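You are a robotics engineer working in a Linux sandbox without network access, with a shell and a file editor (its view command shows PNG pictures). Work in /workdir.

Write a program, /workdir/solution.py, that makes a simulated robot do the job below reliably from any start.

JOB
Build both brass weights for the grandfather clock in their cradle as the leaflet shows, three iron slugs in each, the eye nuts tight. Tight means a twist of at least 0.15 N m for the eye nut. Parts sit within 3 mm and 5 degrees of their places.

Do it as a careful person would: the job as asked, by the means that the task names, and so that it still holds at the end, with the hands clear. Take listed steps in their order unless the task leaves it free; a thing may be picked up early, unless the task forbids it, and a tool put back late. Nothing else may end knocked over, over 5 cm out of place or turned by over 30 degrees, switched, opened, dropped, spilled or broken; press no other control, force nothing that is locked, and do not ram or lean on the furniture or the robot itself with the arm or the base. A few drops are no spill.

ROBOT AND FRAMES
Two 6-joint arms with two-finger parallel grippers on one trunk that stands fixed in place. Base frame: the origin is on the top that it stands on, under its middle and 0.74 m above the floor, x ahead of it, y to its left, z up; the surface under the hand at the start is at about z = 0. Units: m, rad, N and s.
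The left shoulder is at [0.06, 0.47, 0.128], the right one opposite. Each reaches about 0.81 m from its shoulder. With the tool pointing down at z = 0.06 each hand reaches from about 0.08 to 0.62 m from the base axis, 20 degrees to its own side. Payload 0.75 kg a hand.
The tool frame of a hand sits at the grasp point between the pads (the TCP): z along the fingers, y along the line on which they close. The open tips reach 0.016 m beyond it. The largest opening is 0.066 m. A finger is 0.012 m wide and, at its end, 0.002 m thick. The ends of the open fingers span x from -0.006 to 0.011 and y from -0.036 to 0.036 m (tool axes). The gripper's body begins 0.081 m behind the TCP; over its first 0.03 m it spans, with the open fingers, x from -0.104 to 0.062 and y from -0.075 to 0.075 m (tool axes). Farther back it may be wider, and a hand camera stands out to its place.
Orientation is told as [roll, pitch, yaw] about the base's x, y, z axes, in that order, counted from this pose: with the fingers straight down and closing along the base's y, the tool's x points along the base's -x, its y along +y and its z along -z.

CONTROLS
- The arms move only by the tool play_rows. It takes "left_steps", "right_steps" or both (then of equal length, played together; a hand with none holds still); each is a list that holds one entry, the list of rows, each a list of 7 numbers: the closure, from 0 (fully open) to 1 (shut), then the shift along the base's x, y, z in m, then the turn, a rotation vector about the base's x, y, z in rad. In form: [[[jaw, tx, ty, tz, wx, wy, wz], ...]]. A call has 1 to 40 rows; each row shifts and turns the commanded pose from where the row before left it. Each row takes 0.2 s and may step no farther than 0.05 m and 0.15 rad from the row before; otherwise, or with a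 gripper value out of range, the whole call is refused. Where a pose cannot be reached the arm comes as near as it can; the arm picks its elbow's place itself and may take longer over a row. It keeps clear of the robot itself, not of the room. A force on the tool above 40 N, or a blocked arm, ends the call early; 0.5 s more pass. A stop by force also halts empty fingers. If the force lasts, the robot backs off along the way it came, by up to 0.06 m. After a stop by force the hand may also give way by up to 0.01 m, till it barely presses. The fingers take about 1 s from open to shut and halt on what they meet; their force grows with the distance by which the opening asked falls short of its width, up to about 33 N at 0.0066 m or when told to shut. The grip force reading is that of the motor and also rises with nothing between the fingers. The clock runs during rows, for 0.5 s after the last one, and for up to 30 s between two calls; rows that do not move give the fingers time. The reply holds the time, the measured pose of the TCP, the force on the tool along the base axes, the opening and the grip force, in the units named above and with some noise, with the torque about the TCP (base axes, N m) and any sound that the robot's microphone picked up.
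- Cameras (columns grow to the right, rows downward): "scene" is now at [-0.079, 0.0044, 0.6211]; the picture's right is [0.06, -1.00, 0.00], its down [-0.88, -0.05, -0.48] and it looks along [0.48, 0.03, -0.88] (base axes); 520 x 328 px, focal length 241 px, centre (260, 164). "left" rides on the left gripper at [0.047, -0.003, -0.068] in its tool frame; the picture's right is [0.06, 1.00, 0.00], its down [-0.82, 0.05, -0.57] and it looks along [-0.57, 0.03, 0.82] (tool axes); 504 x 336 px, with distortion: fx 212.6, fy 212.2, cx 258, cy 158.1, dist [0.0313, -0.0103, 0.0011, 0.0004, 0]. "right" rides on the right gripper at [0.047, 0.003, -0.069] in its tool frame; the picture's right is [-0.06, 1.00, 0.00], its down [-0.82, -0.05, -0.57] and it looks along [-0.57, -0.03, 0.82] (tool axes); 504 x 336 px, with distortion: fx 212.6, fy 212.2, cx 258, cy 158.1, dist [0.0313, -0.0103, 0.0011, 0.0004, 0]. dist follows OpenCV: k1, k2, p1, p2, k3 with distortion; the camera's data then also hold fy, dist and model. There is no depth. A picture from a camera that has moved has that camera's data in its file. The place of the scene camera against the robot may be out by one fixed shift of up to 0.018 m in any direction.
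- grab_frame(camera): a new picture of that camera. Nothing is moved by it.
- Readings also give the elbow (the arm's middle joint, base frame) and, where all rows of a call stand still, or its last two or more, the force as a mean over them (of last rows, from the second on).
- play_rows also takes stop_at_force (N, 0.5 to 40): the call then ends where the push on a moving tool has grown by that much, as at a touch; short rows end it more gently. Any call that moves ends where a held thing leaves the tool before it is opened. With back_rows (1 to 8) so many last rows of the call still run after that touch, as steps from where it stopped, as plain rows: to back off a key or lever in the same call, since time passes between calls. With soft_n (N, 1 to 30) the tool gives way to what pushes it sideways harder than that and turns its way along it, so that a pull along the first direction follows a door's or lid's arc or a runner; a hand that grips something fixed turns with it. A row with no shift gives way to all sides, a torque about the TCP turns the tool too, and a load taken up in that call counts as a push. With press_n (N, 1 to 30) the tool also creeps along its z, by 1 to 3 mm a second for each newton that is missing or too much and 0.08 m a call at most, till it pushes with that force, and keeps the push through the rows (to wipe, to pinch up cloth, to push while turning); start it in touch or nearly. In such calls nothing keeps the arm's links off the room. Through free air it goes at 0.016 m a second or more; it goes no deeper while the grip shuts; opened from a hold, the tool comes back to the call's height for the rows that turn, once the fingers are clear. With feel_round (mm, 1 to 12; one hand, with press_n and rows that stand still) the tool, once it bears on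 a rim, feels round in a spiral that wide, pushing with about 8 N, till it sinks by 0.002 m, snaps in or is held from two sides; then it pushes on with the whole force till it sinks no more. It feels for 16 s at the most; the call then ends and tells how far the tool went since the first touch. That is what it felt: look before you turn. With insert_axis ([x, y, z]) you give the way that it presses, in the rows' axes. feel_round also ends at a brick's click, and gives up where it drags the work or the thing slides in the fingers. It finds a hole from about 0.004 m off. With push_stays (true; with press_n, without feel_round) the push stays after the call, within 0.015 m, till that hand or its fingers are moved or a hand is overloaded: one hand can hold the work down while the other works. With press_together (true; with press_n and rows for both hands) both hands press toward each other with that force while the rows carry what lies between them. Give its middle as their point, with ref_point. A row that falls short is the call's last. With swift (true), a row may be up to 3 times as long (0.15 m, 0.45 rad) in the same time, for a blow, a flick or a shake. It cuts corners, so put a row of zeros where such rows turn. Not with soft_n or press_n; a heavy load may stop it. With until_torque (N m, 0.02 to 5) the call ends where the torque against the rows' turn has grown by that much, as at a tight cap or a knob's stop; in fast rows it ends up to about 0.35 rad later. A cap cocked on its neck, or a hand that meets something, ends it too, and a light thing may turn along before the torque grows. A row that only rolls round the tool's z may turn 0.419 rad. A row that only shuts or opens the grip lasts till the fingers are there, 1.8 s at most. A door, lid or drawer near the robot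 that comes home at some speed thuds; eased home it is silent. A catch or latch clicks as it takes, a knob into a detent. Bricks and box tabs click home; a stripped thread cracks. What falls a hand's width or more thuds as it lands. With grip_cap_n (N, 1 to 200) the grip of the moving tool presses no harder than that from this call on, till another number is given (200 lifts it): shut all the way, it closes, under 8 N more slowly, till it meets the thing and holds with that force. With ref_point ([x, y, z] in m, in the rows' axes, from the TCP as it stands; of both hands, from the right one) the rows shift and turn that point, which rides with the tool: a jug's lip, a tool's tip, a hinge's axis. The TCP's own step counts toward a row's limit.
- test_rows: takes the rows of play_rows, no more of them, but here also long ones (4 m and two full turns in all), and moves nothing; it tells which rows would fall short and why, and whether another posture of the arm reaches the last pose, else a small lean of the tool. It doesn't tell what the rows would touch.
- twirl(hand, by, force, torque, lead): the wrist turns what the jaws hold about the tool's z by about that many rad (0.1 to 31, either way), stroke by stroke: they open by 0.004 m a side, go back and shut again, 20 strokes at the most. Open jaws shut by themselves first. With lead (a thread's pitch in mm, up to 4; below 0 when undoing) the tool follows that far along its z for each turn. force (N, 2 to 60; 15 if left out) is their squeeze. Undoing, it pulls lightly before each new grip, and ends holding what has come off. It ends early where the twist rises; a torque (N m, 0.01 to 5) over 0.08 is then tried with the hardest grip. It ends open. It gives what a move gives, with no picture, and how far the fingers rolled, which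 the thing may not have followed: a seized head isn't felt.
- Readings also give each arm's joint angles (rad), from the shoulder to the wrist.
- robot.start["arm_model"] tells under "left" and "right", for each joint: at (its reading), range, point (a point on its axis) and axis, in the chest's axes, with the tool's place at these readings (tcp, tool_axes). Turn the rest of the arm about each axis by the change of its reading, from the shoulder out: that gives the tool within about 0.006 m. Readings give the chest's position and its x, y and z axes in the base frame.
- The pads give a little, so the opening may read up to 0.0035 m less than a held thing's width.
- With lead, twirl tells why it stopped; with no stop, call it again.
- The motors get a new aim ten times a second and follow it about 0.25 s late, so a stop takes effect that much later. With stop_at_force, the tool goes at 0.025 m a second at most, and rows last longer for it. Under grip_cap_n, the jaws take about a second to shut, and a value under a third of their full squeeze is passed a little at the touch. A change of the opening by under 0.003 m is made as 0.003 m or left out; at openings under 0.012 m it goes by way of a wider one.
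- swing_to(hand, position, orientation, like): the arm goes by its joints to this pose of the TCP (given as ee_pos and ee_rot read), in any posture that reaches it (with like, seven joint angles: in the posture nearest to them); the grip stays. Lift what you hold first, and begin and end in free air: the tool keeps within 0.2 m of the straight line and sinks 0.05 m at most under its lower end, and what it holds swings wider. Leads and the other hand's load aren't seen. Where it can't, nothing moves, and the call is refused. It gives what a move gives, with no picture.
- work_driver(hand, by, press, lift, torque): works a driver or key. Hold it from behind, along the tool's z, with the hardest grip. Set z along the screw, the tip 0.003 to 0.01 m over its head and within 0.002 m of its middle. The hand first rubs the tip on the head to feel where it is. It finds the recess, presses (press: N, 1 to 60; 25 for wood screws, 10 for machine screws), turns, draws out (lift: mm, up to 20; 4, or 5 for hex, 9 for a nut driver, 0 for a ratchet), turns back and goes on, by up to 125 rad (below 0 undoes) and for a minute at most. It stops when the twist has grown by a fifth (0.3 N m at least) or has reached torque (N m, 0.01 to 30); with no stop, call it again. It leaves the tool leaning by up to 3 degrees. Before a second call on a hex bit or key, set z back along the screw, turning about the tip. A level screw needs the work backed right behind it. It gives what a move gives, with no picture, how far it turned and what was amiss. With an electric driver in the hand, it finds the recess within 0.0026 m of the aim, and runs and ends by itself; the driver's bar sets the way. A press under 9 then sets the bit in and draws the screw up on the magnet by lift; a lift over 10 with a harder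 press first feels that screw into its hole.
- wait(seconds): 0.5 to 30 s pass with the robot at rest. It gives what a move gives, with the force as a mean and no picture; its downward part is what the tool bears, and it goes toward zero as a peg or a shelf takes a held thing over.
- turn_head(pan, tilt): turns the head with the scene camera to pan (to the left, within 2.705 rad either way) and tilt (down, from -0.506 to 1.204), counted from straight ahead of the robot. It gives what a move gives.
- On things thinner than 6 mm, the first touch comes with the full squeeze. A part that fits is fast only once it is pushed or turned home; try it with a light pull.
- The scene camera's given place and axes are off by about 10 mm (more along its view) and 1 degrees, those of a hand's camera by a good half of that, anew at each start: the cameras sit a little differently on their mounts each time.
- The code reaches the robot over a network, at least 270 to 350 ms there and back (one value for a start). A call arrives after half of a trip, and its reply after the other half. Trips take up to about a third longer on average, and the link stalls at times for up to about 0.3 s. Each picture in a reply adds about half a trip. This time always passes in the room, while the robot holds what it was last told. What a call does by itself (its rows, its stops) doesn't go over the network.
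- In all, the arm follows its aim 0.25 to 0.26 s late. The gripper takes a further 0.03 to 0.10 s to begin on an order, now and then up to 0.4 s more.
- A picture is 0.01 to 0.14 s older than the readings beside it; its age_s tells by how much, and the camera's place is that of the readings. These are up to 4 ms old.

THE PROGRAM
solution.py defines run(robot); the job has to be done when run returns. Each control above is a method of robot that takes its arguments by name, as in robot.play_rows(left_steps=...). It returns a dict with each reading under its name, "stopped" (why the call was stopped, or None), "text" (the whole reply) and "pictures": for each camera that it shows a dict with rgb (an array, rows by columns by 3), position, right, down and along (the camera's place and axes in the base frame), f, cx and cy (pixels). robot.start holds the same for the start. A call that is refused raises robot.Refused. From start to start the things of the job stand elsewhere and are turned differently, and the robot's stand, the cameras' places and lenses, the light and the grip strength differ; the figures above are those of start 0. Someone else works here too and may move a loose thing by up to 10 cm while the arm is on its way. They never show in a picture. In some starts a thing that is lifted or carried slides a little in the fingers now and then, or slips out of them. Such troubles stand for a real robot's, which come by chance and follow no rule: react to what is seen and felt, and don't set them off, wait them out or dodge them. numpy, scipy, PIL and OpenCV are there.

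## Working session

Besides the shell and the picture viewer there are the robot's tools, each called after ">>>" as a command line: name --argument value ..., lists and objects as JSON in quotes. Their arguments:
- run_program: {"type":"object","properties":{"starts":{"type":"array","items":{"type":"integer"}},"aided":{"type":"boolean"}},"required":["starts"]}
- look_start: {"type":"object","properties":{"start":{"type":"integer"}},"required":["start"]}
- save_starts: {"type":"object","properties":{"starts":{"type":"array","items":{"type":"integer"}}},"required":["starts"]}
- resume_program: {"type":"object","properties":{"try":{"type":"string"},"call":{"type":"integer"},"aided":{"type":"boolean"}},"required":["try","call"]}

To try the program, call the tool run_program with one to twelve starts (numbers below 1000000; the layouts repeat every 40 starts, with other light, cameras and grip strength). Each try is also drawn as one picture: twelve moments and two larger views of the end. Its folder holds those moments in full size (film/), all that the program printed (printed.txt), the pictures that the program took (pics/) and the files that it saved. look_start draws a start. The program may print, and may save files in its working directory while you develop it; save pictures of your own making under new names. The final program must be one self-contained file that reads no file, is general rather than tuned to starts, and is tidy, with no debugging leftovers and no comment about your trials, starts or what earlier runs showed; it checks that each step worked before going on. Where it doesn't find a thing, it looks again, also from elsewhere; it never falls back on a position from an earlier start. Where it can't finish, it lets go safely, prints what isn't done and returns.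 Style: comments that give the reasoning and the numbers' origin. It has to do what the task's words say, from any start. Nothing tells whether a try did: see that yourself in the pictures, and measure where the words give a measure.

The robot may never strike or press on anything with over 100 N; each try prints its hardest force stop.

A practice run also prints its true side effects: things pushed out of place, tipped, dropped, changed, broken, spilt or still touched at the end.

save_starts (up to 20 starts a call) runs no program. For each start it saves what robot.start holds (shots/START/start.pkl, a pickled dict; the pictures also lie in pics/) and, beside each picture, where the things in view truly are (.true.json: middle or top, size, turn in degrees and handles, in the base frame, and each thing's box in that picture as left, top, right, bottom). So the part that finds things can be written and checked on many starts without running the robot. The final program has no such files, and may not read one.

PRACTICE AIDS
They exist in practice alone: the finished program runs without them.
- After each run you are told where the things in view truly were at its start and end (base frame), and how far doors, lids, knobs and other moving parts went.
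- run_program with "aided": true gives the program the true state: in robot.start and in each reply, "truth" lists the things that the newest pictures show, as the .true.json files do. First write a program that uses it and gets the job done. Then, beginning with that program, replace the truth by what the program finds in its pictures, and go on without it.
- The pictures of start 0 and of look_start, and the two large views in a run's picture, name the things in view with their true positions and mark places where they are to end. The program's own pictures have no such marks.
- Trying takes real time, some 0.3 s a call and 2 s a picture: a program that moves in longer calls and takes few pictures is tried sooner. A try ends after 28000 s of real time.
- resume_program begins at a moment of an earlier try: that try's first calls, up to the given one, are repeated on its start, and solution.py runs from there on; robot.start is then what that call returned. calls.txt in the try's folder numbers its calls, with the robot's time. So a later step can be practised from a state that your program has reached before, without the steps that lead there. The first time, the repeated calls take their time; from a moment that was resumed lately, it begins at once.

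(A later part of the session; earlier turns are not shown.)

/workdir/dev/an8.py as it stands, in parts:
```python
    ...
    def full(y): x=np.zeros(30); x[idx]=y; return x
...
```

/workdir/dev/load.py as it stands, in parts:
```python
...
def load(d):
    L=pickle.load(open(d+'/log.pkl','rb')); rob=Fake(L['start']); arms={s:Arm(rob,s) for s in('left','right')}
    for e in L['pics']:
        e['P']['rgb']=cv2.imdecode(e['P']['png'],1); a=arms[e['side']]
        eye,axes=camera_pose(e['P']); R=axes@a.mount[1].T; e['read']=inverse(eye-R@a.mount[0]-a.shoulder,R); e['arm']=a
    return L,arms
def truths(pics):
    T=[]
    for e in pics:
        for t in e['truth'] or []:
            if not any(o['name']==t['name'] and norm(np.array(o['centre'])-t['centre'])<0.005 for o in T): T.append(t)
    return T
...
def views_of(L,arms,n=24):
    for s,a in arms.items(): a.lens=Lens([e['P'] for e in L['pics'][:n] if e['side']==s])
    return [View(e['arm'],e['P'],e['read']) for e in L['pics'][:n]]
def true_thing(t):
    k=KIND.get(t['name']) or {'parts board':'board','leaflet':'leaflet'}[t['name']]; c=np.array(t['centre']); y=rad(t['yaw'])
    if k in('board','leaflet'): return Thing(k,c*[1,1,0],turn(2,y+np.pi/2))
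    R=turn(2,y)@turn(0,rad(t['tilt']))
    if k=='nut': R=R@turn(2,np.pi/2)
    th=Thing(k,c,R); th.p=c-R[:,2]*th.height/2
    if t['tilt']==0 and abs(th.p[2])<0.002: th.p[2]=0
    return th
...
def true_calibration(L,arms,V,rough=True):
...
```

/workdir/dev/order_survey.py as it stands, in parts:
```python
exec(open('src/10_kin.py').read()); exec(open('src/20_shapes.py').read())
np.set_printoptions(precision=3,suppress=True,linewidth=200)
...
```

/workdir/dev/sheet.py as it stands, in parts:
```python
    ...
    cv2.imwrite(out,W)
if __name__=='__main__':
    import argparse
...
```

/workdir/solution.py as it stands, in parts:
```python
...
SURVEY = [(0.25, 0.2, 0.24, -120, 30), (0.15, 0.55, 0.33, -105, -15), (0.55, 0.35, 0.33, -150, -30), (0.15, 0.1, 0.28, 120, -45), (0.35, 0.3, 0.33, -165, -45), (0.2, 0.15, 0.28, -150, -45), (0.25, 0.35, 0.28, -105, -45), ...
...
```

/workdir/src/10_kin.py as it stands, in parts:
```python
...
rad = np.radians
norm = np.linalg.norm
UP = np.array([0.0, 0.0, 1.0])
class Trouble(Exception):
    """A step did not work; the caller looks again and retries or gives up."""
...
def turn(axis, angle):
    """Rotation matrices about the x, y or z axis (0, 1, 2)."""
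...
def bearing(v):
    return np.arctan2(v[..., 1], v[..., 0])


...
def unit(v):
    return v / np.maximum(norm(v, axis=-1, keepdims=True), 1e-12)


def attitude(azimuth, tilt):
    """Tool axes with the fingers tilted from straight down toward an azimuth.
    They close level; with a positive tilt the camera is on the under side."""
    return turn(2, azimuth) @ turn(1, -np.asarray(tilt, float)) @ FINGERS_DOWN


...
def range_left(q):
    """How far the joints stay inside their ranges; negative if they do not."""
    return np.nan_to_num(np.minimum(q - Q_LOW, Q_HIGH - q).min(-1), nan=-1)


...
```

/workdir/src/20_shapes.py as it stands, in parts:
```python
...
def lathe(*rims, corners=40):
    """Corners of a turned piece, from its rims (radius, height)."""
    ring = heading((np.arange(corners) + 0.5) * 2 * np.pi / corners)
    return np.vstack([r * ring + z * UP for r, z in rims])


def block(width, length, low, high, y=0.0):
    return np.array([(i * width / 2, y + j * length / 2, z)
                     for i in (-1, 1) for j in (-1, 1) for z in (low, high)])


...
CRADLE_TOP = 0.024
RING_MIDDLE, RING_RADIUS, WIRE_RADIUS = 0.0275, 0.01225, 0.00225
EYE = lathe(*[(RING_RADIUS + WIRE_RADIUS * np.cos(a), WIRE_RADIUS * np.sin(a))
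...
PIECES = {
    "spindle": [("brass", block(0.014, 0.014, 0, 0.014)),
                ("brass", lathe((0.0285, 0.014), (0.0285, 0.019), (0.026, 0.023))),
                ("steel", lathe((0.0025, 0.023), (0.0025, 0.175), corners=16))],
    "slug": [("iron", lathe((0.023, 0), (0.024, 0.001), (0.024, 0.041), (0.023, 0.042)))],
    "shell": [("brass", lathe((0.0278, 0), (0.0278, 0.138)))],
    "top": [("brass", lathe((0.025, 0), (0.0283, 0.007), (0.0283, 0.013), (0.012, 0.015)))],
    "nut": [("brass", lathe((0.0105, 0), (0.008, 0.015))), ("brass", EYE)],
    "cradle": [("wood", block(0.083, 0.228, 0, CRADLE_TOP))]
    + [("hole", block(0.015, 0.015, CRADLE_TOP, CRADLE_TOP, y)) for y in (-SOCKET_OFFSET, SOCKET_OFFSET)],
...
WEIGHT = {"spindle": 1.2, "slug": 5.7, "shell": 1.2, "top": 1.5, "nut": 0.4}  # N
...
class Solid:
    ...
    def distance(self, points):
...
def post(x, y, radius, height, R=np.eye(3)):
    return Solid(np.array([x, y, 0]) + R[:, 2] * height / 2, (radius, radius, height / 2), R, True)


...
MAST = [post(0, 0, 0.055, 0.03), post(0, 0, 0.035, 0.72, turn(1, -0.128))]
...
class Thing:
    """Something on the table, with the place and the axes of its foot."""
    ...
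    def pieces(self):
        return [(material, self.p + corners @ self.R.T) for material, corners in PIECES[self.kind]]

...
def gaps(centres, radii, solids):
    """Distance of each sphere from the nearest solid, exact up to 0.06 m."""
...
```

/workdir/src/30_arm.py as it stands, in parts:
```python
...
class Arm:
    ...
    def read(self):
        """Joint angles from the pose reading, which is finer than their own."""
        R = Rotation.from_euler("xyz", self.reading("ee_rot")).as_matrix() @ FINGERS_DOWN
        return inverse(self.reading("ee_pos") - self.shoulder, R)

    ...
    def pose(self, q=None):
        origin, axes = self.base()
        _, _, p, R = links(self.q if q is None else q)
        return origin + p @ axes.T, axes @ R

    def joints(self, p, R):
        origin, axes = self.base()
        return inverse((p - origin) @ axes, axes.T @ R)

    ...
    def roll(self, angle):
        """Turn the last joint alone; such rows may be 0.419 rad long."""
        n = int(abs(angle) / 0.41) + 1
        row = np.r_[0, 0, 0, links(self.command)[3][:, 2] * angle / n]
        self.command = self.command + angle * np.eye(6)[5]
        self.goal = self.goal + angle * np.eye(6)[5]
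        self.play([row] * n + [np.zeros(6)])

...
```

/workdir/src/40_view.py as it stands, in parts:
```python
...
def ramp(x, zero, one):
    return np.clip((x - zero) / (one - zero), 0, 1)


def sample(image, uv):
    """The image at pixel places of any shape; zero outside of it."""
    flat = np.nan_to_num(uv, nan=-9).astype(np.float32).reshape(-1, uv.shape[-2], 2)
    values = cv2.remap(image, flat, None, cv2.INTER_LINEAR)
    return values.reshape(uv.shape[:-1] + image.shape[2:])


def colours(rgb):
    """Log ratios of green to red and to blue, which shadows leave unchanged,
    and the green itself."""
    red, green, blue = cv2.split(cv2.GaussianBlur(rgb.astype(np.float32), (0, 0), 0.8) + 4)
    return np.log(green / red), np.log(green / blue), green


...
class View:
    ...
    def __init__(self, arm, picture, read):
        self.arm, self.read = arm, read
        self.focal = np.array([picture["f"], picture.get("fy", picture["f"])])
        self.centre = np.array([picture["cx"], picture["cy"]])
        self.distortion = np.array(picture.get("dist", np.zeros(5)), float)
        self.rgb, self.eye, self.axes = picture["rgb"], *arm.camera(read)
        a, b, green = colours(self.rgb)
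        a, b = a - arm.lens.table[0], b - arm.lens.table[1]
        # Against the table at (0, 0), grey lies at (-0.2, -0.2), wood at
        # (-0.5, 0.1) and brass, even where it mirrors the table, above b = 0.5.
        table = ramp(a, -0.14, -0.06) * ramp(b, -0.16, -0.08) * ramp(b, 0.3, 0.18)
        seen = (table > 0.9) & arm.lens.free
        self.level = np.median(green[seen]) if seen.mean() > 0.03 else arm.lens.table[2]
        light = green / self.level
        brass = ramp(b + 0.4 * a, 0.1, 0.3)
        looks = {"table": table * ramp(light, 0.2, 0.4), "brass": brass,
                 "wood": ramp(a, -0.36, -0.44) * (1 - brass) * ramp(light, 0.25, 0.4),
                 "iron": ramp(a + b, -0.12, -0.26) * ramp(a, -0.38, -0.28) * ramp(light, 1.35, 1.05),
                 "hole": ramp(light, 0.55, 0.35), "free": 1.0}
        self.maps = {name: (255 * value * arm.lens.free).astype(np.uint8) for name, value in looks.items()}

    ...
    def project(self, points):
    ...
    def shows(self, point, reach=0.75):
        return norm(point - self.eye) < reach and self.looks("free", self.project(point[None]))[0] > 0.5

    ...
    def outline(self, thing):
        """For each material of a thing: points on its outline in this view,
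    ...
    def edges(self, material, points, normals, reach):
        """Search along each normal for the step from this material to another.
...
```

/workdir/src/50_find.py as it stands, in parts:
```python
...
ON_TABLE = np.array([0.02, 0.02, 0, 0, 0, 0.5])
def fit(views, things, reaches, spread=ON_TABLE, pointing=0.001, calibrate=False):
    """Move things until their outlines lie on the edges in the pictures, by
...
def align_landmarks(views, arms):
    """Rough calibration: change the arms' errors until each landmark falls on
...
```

View /workdir/pics/s.png

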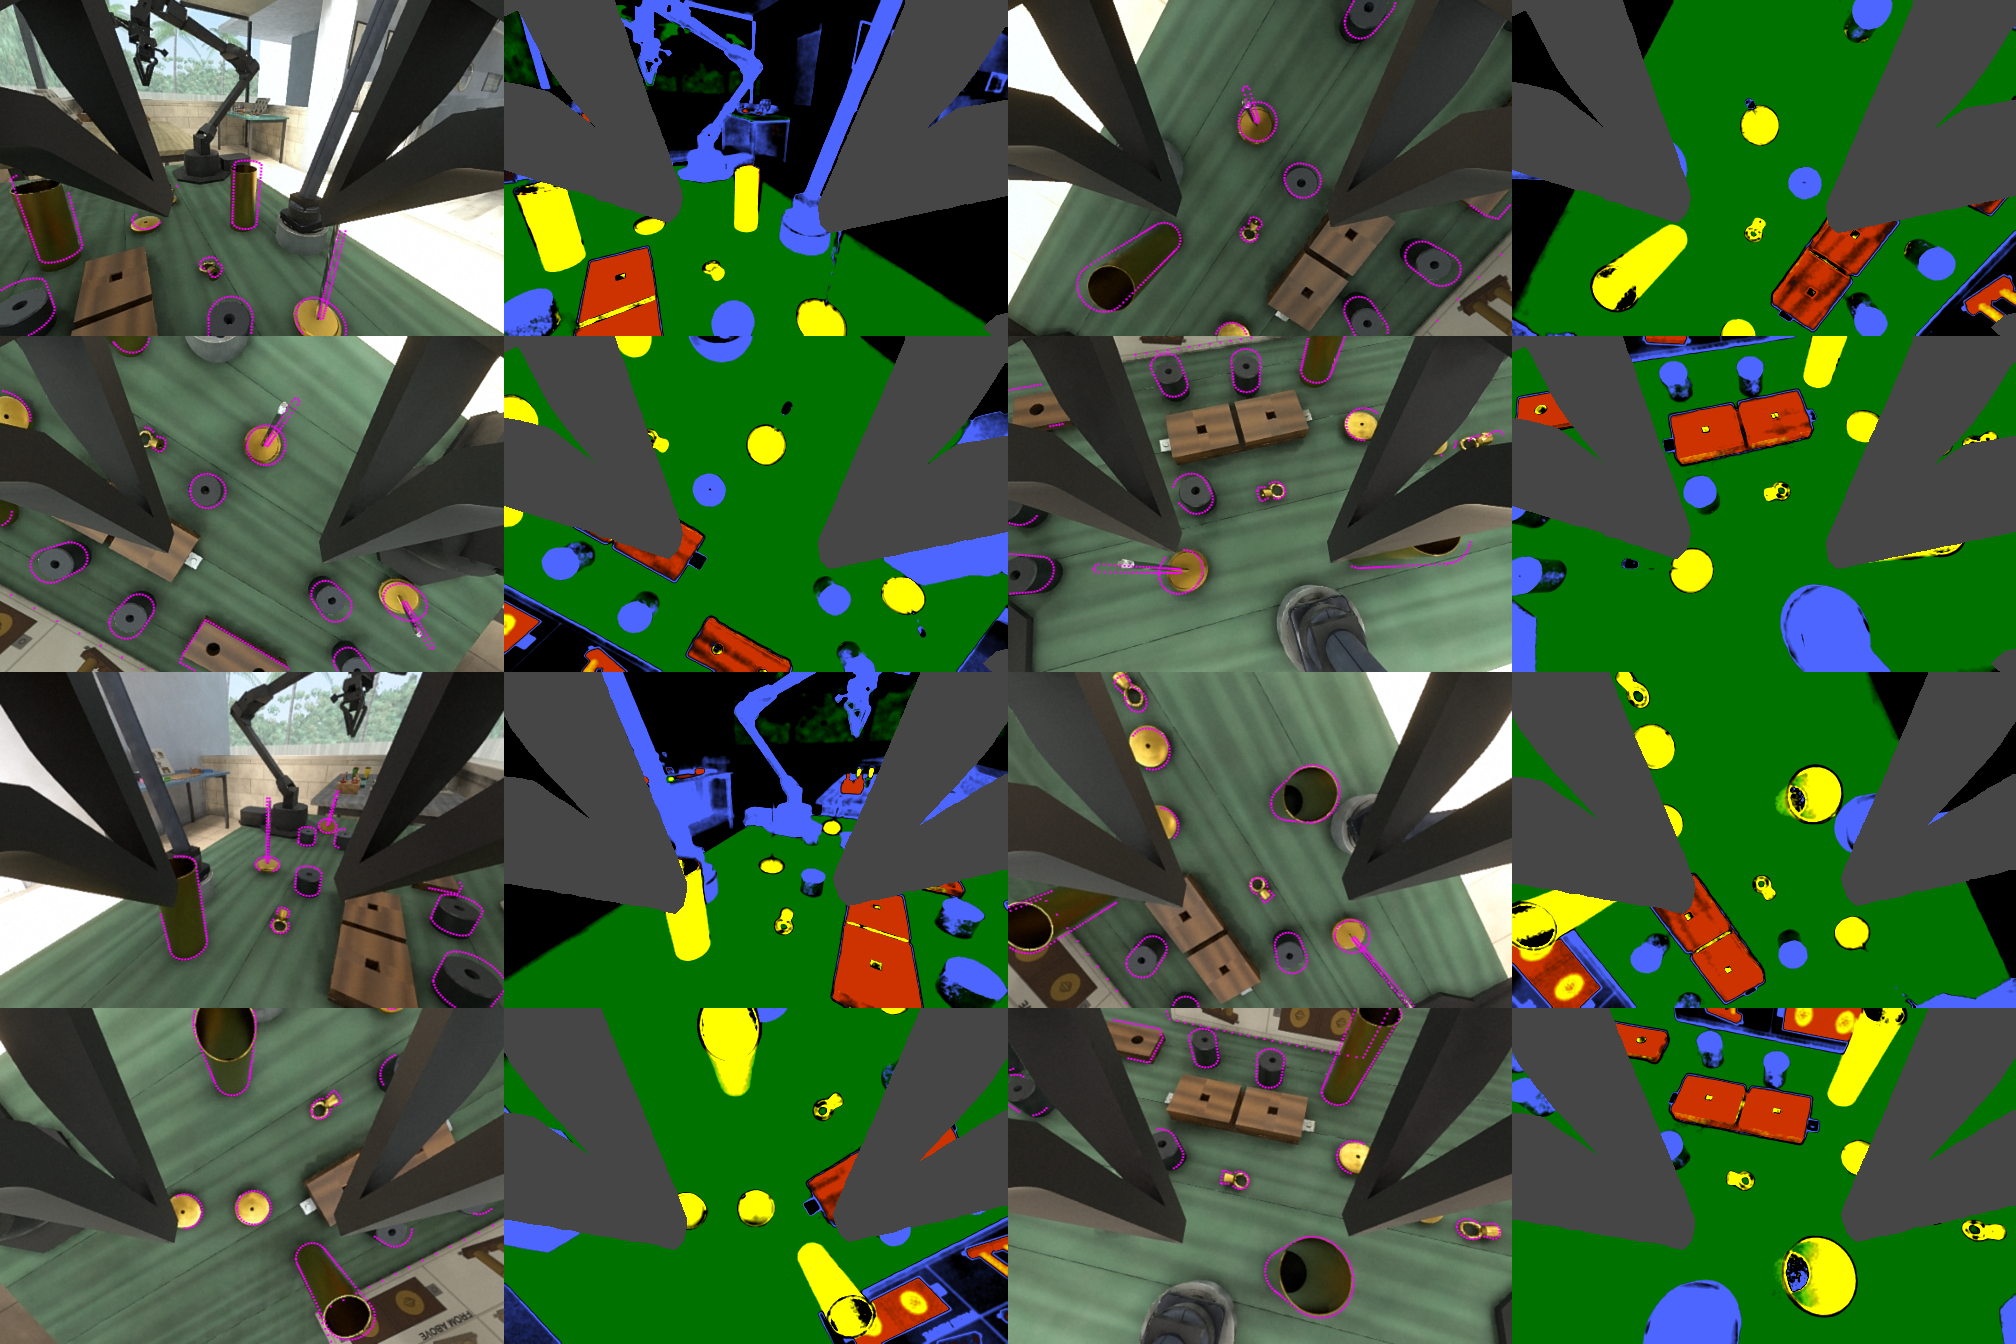

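```bash
cd /workdir; cat > dev/dims.py <<'E'
exec(open('dev/load.py').read())
D0=dict(sr=.024,sh=.042,sc=.001,hr=.0275,hh=.138,dr=.028,d0=.014,d1=.019,gr=.026,g1=.023,rr=.0025,tr=.028,t0=.007,t1=.013,t2=.015,tb=.025,nb=.0105,nt=.008,nh=.015,rm=.0275,rR=.01225,rw=.00225,cw=.083,cl=.228,ch=.024,sk=.015,so=.06)
def build(d):
    globals().update(d); global EYE
    EYE=lathe(*[(rR+rw*np.cos(a),rw*np.sin(a)) for a in rad([-75,-38,0,38,75])],corners=28)@turn(1,np.pi/2)+rm*UP
    PIECES.update(spindle=[("brass",block(.014,.014,0,.014)),("brass",lathe((dr,d0),(dr,d1),(gr,g1))),("steel",lathe((rr,.023),(rr,.175),corners=16))],
      slug=[("iron",lathe((sr-sc,0),(sr,sc),(sr,sh-sc),(sr-sc,sh)))],shell=[("brass",lathe((hr,0),(hr,hh)))],top=[("brass",lathe((tb,0),(tr,t0),(tr,t1),(.012,t2)))],
      nut=[("brass",lathe((nb,0),(nt,nh))),("brass",EYE)],cradle=[("wood",block(cw,cl,0,ch))]+[("hole",block(sk,sk,ch,ch,y)) for y in(-so,so)])
def dist(v,t,mat,U):
    best=np.full(len(U),1e9)
    for m,X in t.pieces():
        if m!=mat: continue
        loc=(X-v.eye)@v.axes
        if loc[:,2].min()<0.01: continue
        H=cv2.convexHull((v.focal*loc[:,:2]/loc[:,2:]).astype(np.float32))[:,0].astype(float); n=unit((np.roll(H,-1,0)-H)[:,::-1]*[1,-1])
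        best=np.minimum(best,((U[:,None]-H)*n).sum(-1).max(1))
    return best
if __name__=='__main__':
  d=dict(D0); build(d); S=[]
  for s in (41,42,43,49,68):
    L,arms=load(f'runs/026_start{s}'); V=views_of(L,arms); T=true_calibration(L,arms,V); A=[true_thing(t) for t in truths(L['pics'])]
    N=[t for t in A if t.kind=='nut']; b=[t for t in A if t.kind=='board'][0]
    if s!=49: N.append(Thing('cradle',b.p-[.11,.28,0]))
    S.append((V,T,N))
  names=list(d); free=[k for k in names if k not in('sh','sc','t2','tb','nh')]
  for it in range(4):
    M=np.eye(len(free))/.001**2; g=np.zeros(len(free))
    for V,T,N in S:
        build(d); P=[t.p.copy() for t in T]; fit(V,T,(2,),spread=np.array([.0002,.0002,0,0,0,0]),calibrate=True)
        for t,p in zip(T,P): t.p=p
        fit(V,N,(4,3,2),spread=np.array([[.003,.003,.002,.05,.05,.1] if t.kind=='nut' else [.003,.003,0,0,0,.02] for t in N]))
        E=[]
        for v in V:
            for t in T+N:
                if norm(t.middle-v.eye)>0.42: continue
                for m,X,n in v.outline(t):
                    o,w=v.edges(m,X,n,2); loc=(X-v.eye)@v.axes; U=v.focal*loc[:,:2]/loc[:,2:]+n*o[:,None]; E.append((v,t,m,U,w/(1+(o/.7)**2),dist(v,t,m,U)))
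        J=[]
        for k in free:
            build({**d,k:d[k]+1e-4}); kind={'s':'slug','h':'shell','d':'spindle','g':'spindle','t':'top','n':'nut','c':'cradle'}.get(k[0],'nut'); kind={'rr':'spindle','sk':'cradle','so':'cradle'}.get(k,kind)
            J.append(np.concatenate([(dist(v,t,m,U)-r)/1e-4 if t.kind==kind else 0*r for v,t,m,U,w,r in E]))
        J=np.array(J); w=np.concatenate([e[4] for e in E]); r=np.concatenate([e[5] for e in E]); M+=(J*w)@J.T; g-=(J*w)@r
    for k,x in zip(free,np.linalg.solve(M,g)): d[k]+=x
    print({k:round(float(d[k])*1000,1) for k in free})
  for V,T,N in S: print([(t.kind,(t.p[2]*1000).round(1),np.degrees(np.arccos(t.R[2,2])).round(),np.degrees(np.arcsin(t.R[2,1])).round()) if t.kind=='nut' else (t.p.round(4),np.degrees(bearing(t.R[:,0])).round(2)) for t in N])
E
python3 - <<'E'
exec(open('dev/load.py').read())
for s in (41,43,68):
    L,arms=load(f'runs/026_start{s}'); V=views_of(L,arms); T=true_calibration(L,arms,V); I=[];O=[]
    for v in V:
        a,b,g=colours(v.rgb); F=np.dstack([a-v.arm.lens.table[0],b-v.arm.lens.table[1],g/v.level])
        for t in T:
            if t.kind=='slug' and norm(t.p-v.eye)<0.45:
                for m,X,n in v.outline(t):
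                    k=X[:,2]<0.012
                    if k.any(): uv=v.project(X[k]); I.append(sample(F,uv-2.5*n[k])); O.append(sample(F,uv+2.5*n[k]))
    for A in (I,O): print(s,np.percentile(np.vstack(A),[10,50,90],axis=0).T.round(2).tolist())
print({t['name']:t['size'] for t in truths(L['pics'])})
E
```

```text
41 [[-0.14, -0.02, 0.04], [-0.18, -0.06, -0.01], [0.27, 0.35, 0.62]]
41 [[-0.05, -0.02, 0.02], [-0.03, -0.01, 0.01], [0.61, 0.69, 0.77]]
43 [[-0.08, -0.01, 0.05], [-0.15, -0.04, 0.06], [0.25, 0.35, 0.53]]
43 [[-0.04, -0.01, 0.03], [-0.03, -0.0, 0.03], [0.54, 0.7, 0.81]]
68 [[-0.16, -0.01, 0.06], [-0.17, -0.05, 0.05], [0.21, 0.31, 0.55]]
68 [[-0.05, -0.02, 0.01], [-0.03, -0.0, 0.02], [0.47, 0.63, 0.74]]
{'weight spindle': [0.057, 0.057, 0.175], 'iron slug': [0.049, 0.049, 0.042], 'brass shell': [0.056, 0.056, 0.138], 'brass top': [0.057, 0.057, 0.015], 'eye nut': [0.029, 0.021, 0.042], 'parts board': [0.17, 0.072, 0.018], 'leaflet': [0.42, 0.193, 0.265]}
```

```bash
cd /workdir; python3 - <<'E'
s=open('src/40_view.py').read()
i=s.index('        looks = {"table"'); j=s.index('        self.maps =')
s=s[:i]+'''        # A slug's flank takes on the table's green, but at half the light of
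        # the shadow beside it.
        dark = ramp(light, 0.54, 0.4)
        grey = ramp(a + b, -0.12, -0.26) * ramp(light, 1.35, 1.05)
        looks = {"table": table * (1 - dark), "brass": brass, "hole": dark, "free": 1.0,
                 "wood": ramp(a, -0.34, -0.42) * (1 - brass) * ramp(light, 0.25, 0.4),
                 "iron": np.maximum(grey, dark * ramp(b, 0.25, 0.12)) * ramp(a, -0.38, -0.28)}
'''+s[j:]
open('src/40_view.py','w').write(s)
E
time python3 dev/dims.py
```

```text
{'sr': 24.1, 'hr': 27.3, 'hh': 137.9, 'dr': 28.5, 'd0': 17.1, 'd1': 18.6, 'gr': 26.3, 'g1': 22.0, 'rr': 2.5, 'tr': 28.5, 't0': 10.4, 't1': 12.5, 'nb': 10.1, 'nt': 7.7, 'rm': 27.4, 'rR': 11.5, 'rw': 2.5, 'cw': 83.3, 'cl': 228.8, 'ch': 23.9, 'sk': 15.0, 'so': 59.9}
{'sr': 24.1, 'hr': 27.3, 'hh': 137.9, 'dr': 28.7, 'd0': 18.0, 'd1': 18.5, 'gr': 26.2, 'g1': 21.7, 'rr': 2.5, 'tr': 28.7, 't0': 11.9, 't1': 12.2, 'nb': 9.9, 'nt': 7.5, 'rm': 27.3, 'rR': 11.3, 'rw': 2.5, 'cw': 83.3, 'cl': 229.1, 'ch': 23.9, 'sk': 15.1, 'so': 59.9}
{'sr': 24.1, 'hr': 27.2, 'hh': 137.8, 'dr': 28.8, 'd0': 18.4, 'd1': 18.4, 'gr': 26.2, 'g1': 21.5, 'rr': 2.5, 'tr': 28.8, 't0': 12.5, 't1': 12.1, 'nb': 9.8, 'nt': 7.2, 'rm': 27.2, 'rR': 11.2, 'rw': 2.4, 'cw': 83.3, 'cl': 229.2, 'ch': 24.0, 'sk': 15.1, 'so': 59.9}
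{'sr': 24.1, 'hr': 27.2, 'hh': 137.8, 'dr': 28.8, 'd0': 18.6, 'd1': 18.4, 'gr': 26.2, 'g1': 21.4, 'rr': 2.6, 'tr': 28.8, 't0': 12.3, 't1': 12.7, 'nb': 9.7, 'nt': 7.1, 'rm': 27.0, 'rR': 11.3, 'rw': 2.2, 'cw': 83.3, 'cl': 229.2, 'ch': 24.0, 'sk': 15.1, 'so': 59.9}
[('nut', np.float64(11.7), np.float64(100.0), np.float64(-0.0)), ('nut', np.float64(11.3), np.float64(103.0), np.float64(-6.0)), (array([ 0.3302, -0.0701,  0.    ]), np.float64(0.01))]
[('nut', np.float64(11.1), np.float64(98.0), np.float64(6.0)), ('nut', np.float64(11.6), np.float64(108.0), np.float64(-1.0)), (array([0.33  , 0.0298, 0.    ]), np.float64(0.04))]
[('nut', np.float64(11.7), np.float64(104.0), np.float64(-9.0)), ('nut', np.float64(11.7), np.float64(105.0), np.float64(2.0)), (array([0.1799, 0.0301, 0.    ]), np.float64(-0.02))]
[('nut', np.float64(12.8), np.float64(114.0), np.float64(2.0)), ('nut', np.float64(11.8), np.float64(106.0), np.float64(11.0))]
[('nut', np.float64(10.5), np.float64(101.0), np.float64(-2.0)), ('nut', np.float64(9.8), np.float64(98.0), np.float64(-3.0)), (array([ 0.3299, -0.0701,  0.    ]), np.float64(0.07))]
real	0m16.595s
user	0m22.337s
sys	0m0.407s
```

```bash
cd /workdir; python3 - <<'E'
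s=open('src/20_shapes.py').read()
s=s.replace('0.0275, 0.01225, 0.00225','0.0275, 0.012, 0.0024')
s=s.replace('lathe((0.0285, 0.014), (0.0285, 0.019), (0.026, 0.023))','lathe((0.028, 0.0145), (0.028, 0.019), (0.0262, 0.0225))')
s=s.replace('lathe((0.0278, 0), (0.0278, 0.138))','lathe((0.0274, 0), (0.0274, 0.138))')
s=s.replace('lathe((0.025, 0), (0.0283, 0.007), (0.0283, 0.013), (0.012, 0.015))','lathe((0.024, 0), (0.028, 0.0075), (0.028, 0.013), (0.012, 0.015))')
s=s.replace('lathe((0.0105, 0), (0.008, 0.015))','lathe((0.0102, 0), (0.0078, 0.015))').replace('0.083, 0.228','0.083, 0.229')
open('src/20_shapes.py','w').write(s)
E
cat >> src/50_find.py <<'E'


def support(views, thing):
    """How well the pictures bear a thing out: a count of the outline points
    that lie on an edge less those that show table, and the same as a share.
    Points that something else hides count for nothing."""
    good = bad = 0.0
    for view in views:
        if norm(thing.middle - view.eye) < 0.6:
            for material, points, normals in view.outline(thing):
                miss, strength = view.edges(material, points, normals, 2)
                hit = strength * np.exp(-(miss / 1.6)**4)
                uv = view.project(points)
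                wrong = view.looks("table", uv - 2.5 * normals)
                if material != "steel":
                    wrong = wrong + 0.5 * view.looks(material, uv + 2.5 * normals)
                good, bad = good + hit.sum(), bad + (wrong * (1 - hit)).sum()
    return good - bad, (good - bad) / (good + bad + 5)


CELL = 0.004
GRID = np.dstack([*np.meshgrid(np.arange(-0.3, 0.9, CELL), np.arange(-0.75, 0.75, CELL), indexing="ij"),
                  np.zeros((300, 375))])


def plan_of(views, height):
    """A level slice through the scene: for each material, the share of the
    views that show it at each cell. A view in which something else is in the
    way counts for little."""
    votes = {name: np.zeros(GRID.shape[:2]) for name in ("table", "brass", "iron", "wood", "free")}
    for view in views:
        uv = view.project(GRID + height * UP)
        near = norm(GRID - view.eye, axis=-1) < min(0.65, 3 * view.eye[2])
        for name in votes:
            votes[name] += near * view.looks(name, uv)
    free, table = votes.pop("free"), votes["table"]
    plan = {name: count / (0.8 * (count + table * (name != "table")) + 0.2 * free + 0.3)
            for name, count in votes.items()}
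    return plan | {"seen": free}


def find_block(kind, inside, around, yaws):
    """The best place for a block's footprint: on 'inside', within 'around'."""
    half = PIECES[kind][0][1].max(0)
    offsets = np.dstack(np.mgrid[-70:71, -70:71]) * CELL
    best = -np.inf, None
    for yaw in yaws:
        over = (np.abs(offsets @ turn(2, yaw)[:2, :2]) - half[:2]).max(-1)
        body, border = over < 0, (over > 0.004) & (over < 0.024)
        score = (cv2.filter2D(inside, -1, body / body.sum(), borderType=cv2.BORDER_CONSTANT)
                 + cv2.filter2D(around, -1, border / border.sum(), borderType=cv2.BORDER_CONSTANT))
        if score.max() > best[0]:
            best = score.max(), Thing(kind, GRID.reshape(-1, 3)[score.argmax()], turn(2, yaw))
    return best


def find_fixtures(views):
    """The cradle, the parts board and the leaflet, or Trouble."""
    plan = plan_of(views, 0.02)
    wood, fixtures = plan["wood"], []
    for kind, yaws in (("cradle", np.arange(-30, 31, 5)), ("board", np.arange(-90, 90, 6))):
        score, thing = find_block(kind, wood, plan["table"] - plan["wood"], rad(yaws))
        if score < 1:
            raise Trouble(f"the {kind} was not found")
        fit(views, [thing], (7, 5, 3, 2))
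        wood = wood - 2 * (thing.solids()[0].distance(GRID) < 0.01)
        fixtures.append(thing)
    # The leaflet stands behind the cradle, on the one large patch where no
    # view shows table.
    table = ramp(plan_of(views, 0.0)["table"], 0.1, 0.4)
    ahead = GRID[..., 0] - fixtures[0].p[0]
    zone = (ahead > 0.05) & (ahead < 0.45) & (np.abs(GRID[..., 1]) < 0.5)
    score, leaflet = find_block("leaflet", zone * (1 - table), table, rad(np.arange(-20, 21, 2)))
    if score < 1:
        raise Trouble("the leaflet was not found")
    return fixtures + [leaflet]


# How parts come to rest: the tilt of their axis, how far up it the middle of
# what touches the table is, and the headings worth trying. The usual ways come
# first, then those of a part that has tipped over or fallen.
RESTING = [[("slug", 0, 0.02, [0]), ("shell", 0, 0.01, [0]), ("top", 0, 0.01, [0]),
            ("spindle", 0, 0.018, [0]), ("nut", 103, 0.018, range(0, 360, 30))],
           [("spindle", 33, 0.014, range(0, 360, 15)), ("spindle", 100, 0.014, range(0, 360, 12)),
            ("slug", 90, 0.021, range(0, 180, 30)), ("shell", 90, 0.069, range(0, 180, 15)),
            ("nut", 0, 0.01, range(0, 180, 45)), ("top", 180, 0.01, [0])]]


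def resting(kind, spot, tilt, up_axis, azimuth):
    thing = Thing(kind, np.zeros(3), turn(2, azimuth) @ turn(1, tilt))
    lowest = min(corners[:, 2].min() for _, corners in thing.pieces())
    thing.p = (spot - up_axis * thing.R[:, 2]) * [1, 1, 0] - lowest * UP
    return thing


def identify(views, spot, material, area):
    """The part that best explains a patch of brass or iron, or None."""
    views = sorted((view for view in views if view.shows(spot, 0.6)), key=lambda view: norm(view.eye - spot))[:8]
    best, count, share = None, 0, 0
    for ways in RESTING:
        guesses = [resting(kind, spot, rad(tilt), up_axis, rad(azimuth))
                   for kind, tilt, up_axis, azimuths in ways for azimuth in azimuths
                   if PIECES[kind][0][0] == material and (area < 0.0016 if kind == "nut" else area > 0.0007)]
        for guess in guesses:
            fit(views, [guess], (6, 4), pointing=0.0003)
        for guess in sorted(guesses, key=lambda guess: -support(views, guess)[0])[:3]:
            fit(views, [guess], (4, 3, 2), pointing=0.0003)
            if support(views, guess)[0] > count:
                best, (count, share) = guess, support(views, guess)
        if share > 0.75:
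            break
    return best if share > 0.45 and count > 30 else None


def find_parts(views, known):
    """All parts on the table that these views show, but for the known things."""
    plan, parts = plan_of(views, 0.011), []
    points = GRID + 0.011 * UP
    solids = [solid for thing in known for solid in thing.solids()] + MAST
    clear = gaps(points, np.zeros(1), solids + [post(0.06, y, 0.09, 0.1) for y in (-0.47, 0.47)]) > 0.002
    clear &= (plan["seen"] > 1.5) & (ndimage.uniform_filter(plan["table"], 30) > 0.25)
    for material in ("brass", "iron"):
        patches = ndimage.binary_fill_holes(clear & (plan[material] > 0.5))
        while True:
            density = ndimage.gaussian_filter(patches * 1.0, 0.014 / CELL)
            if density.max() < 0.12:
                break
            labels, _ = ndimage.label(patches)
            peak = np.unravel_index((density * patches).argmax(), density.shape)
            patch = labels == labels[peak]
            near = patch & (norm(GRID - GRID[peak], axis=-1) < 0.04)
            part = identify(views, GRID[near].mean(0), material, near.sum() * CELL**2)
            if part is None and patch.sum() > 1.3 * near.sum():
                part = identify(views, GRID[patch].mean(0), material, patch.sum() * CELL**2)
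            if part is not None and all(norm(part.middle - other.middle) > 0.02 for other in parts + known):
                parts.append(part)
                patches &= gaps(points, np.zeros(1), part.solids()) > 0.008
                if not (near & ~patches).any():
                    patches &= ~near
            else:
                patches &= ~near
    return parts
E
cat > dev/ev_survey.py <<'E'
exec(open('dev/load.py').read())
def work_errors(arms,E0,E1,G):
    rng=np.random.default_rng(0); out={}
    for s,a in arms.items():
        m=1 if s=='left' else -1; d=[]
        while len(d)<60:
            p=np.array([rng.uniform(.15,.45),m*rng.uniform(-.15,.45),rng.choice([0.03,0.2])]); a.errors=E0[s]; q=a.joints(p,attitude(bearing(p-a.shoulder)+rng.uniform(-1,1),rad(rng.uniform(0,55))))
            if range_left(q)<0: continue
            a.errors=E1[s]; d.append(G(a.pose(q-E0[s][:6]+E1[s][:6])[0])-p)
        out[s]=np.array(d)*1000
    return out
def gauge(A,B):
    A,B=np.array(A)[:,:2],np.array(B)[:,:2]; a,b=A.mean(0),B.mean(0); H=(A-a).T@(B-b); R=turn(2,np.arctan2(H[0,1]-H[1,0],H[0,0]+H[1,1]))
    return lambda p:R@(p-np.r_[a,0])+np.r_[b,0]
if __name__=='__main__':
  for d in sys.argv[1:]:
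    L,arms=load(d); V=views_of(L,arms,len(SURVEY)*2 if 'SURVEY' in globals() and '026' not in d else 24); t0=time.process_time()
    sc=align_landmarks(V,list(arms.values())); F=find_fixtures(V); t1=time.process_time(); P=find_parts(V,F); t2=time.process_time(); n0=len(P)
    calibrate(V,F,P); t3=time.process_time(); F=find_fixtures(V); P=find_parts(V,F); calibrate(V,F,P)
    E1={s:a.errors.copy() for s,a in arms.items()}; sup=[round(float(support(V,p)[1]),2) for p in P]
    T=[true_thing(t) for t in truths(L['pics'][:len(V)])]
    pairs=[(min(T,key=lambda t:norm(t.middle-p.middle)),p) for p in P+F[1:]]
    G=gauge(*zip(*[(p.middle,t.middle) for t,p in pairs if t.kind==p.kind and t.kind in('slug','shell','top')]))
    true_calibration(L,arms,V,False); E0={s:a.errors.copy() for s,a in arms.items()}; W=work_errors(arms,E0,E1,G)
    print(d,'lm %.2f t %.1f %.1f %.1f'%(sc,t1-t0,t2-t1,t3-t2),'n',n0,len(P),'of',sum(t.kind in WEIGHT for t in T),'minsup',min(sup),'gauge',(G(F[0].p)-F[0].p).round(4),{s[0]:(w.mean(0).round(1).tolist(),w.std(0).round(1).tolist()) for s,w in W.items()})
    for (t,p),su in zip(pairs,sup+[0,0]):
        e=(G(p.middle)-t.middle)*1000; ang=np.degrees(np.arccos(np.clip(t.R[:,2]@p.R[:,2] if t.kind in WEIGHT else abs(t.R[:,0]@p.R[:,0]),-1,1)))
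        if t.kind!=p.kind or norm(e)>1.5 or ang>4: print('     ',p.kind,t.kind,p.p.round(3),e.round(1),ang.round(1),su)
    for t in T:
        if not any(t is a for a,_ in pairs): print('      MISSED',t.kind,t.p)
E
cat >> src/50_find.py <<'E'


def calibrate(views, fixtures, parts):
    """Fine calibration on the cradle, the board and the standing parts. From
    afar the thin brass discs show only their bright face, so their height is
    left a little free."""
    things = fixtures[:2] + [part for part in parts if part.upright]
    spread = [ON_TABLE + 0.002 * np.eye(6)[2] * (thing.kind in ("top", "spindle")) for thing in things]
    fit(views, things, (6, 4, 3, 2, 2), spread, calibrate=True)
    for part in parts:
        part.p[2] *= not part.upright
E
export OMP_NUM_THREADS=1; python3 dev/ev_survey.py runs/026_start{41,42,43,49,68}
```

```text
runs/026_start41 lm 0.95 t 1.6 9.7 0.7 n 14 14 of 14 minsup 0.81 gauge [ 0.0022 -0.0002  0.    ] {'l': ([-0.4, 0.1, 0.5], [0.2, 0.2, 0.2]), 'r': ([-0.1, -0.4, 0.2], [0.1, 0.1, 0.1])}
      leaflet leaflet [ 0.624 -0.058  0.   ] [ 7.2 -0.6  0. ] 0.0 0
runs/026_start42 lm 0.95 t 1.5 14.8 0.8 n 15 15 of 14 minsup 0.64 gauge [0.002  0.0033 0.    ] {'l': ([0.2, 0.1, 0.7], [0.1, 0.1, 0.4]), 'r': ([0.2, -0.4, 0.4], [0.2, 0.1, 0.2])}
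      spindle spindle [0.19  0.489 0.004] [-0.3 -1.   1.2] 0.1 0.97
      nut nut [ 0.201 -0.38   0.011] [-1.  -2.4  0.6] 1.4 0.95
      top spindle [ 0.192  0.483 -0.   ] [-10.4  39.4 -68.5] 33.0 0.64
      leaflet leaflet [0.624 0.018 0.   ] [1.9 0.7 0. ] 0.0 0
runs/026_start43 lm 0.94 t 1.5 8.6 0.7 n 14 14 of 14 minsup 0.83 gauge [-0.0026 -0.0008  0.    ] {'l': ([0.3, 0.4, 1.0], [0.2, 0.3, 0.6]), 'r': ([0.2, -0.3, -0.5], [0.1, 0.1, 0.3])}
      leaflet leaflet [ 0.476 -0.066  0.   ] [3.4 1.1 0. ] 1.0 0
runs/026_start49 lm 0.96 t 1.5 11.1 0.7 n 14 14 of 14 minsup 0.79 gauge [-0.0081 -0.0026  0.    ] {'l': ([-0.1, 0.4, 0.5], [0.1, 0.1, 0.1]), 'r': ([-0.0, -0.1, 0.3], [0.1, 0.1, 0.1])}
      spindle spindle [0.422 0.29  0.004] [-0.6  0.9  1.2] 45.5 0.95
      nut nut [ 0.26  -0.237  0.011] [ 3.5 -1.6  0.6] 8.7 0.79
      leaflet leaflet [ 0.628 -0.138  0.   ] [ 4.6 -0.   0. ] 0.0 0
runs/026_start68 lm 0.95 t 1.7 13.7 0.8 n 14 14 of 14 minsup 0.82 gauge [0.0011 0.0012 0.    ] {'l': ([-0.3, 0.7, 1.1], [0.2, 0.2, 0.3]), 'r': ([-0.2, -0.3, 0.5], [0.1, 0.1, 0.1])}
      leaflet leaflet [ 0.608 -0.07   0.   ] [ 3.1 -2.   0. ] 0.0 0
```

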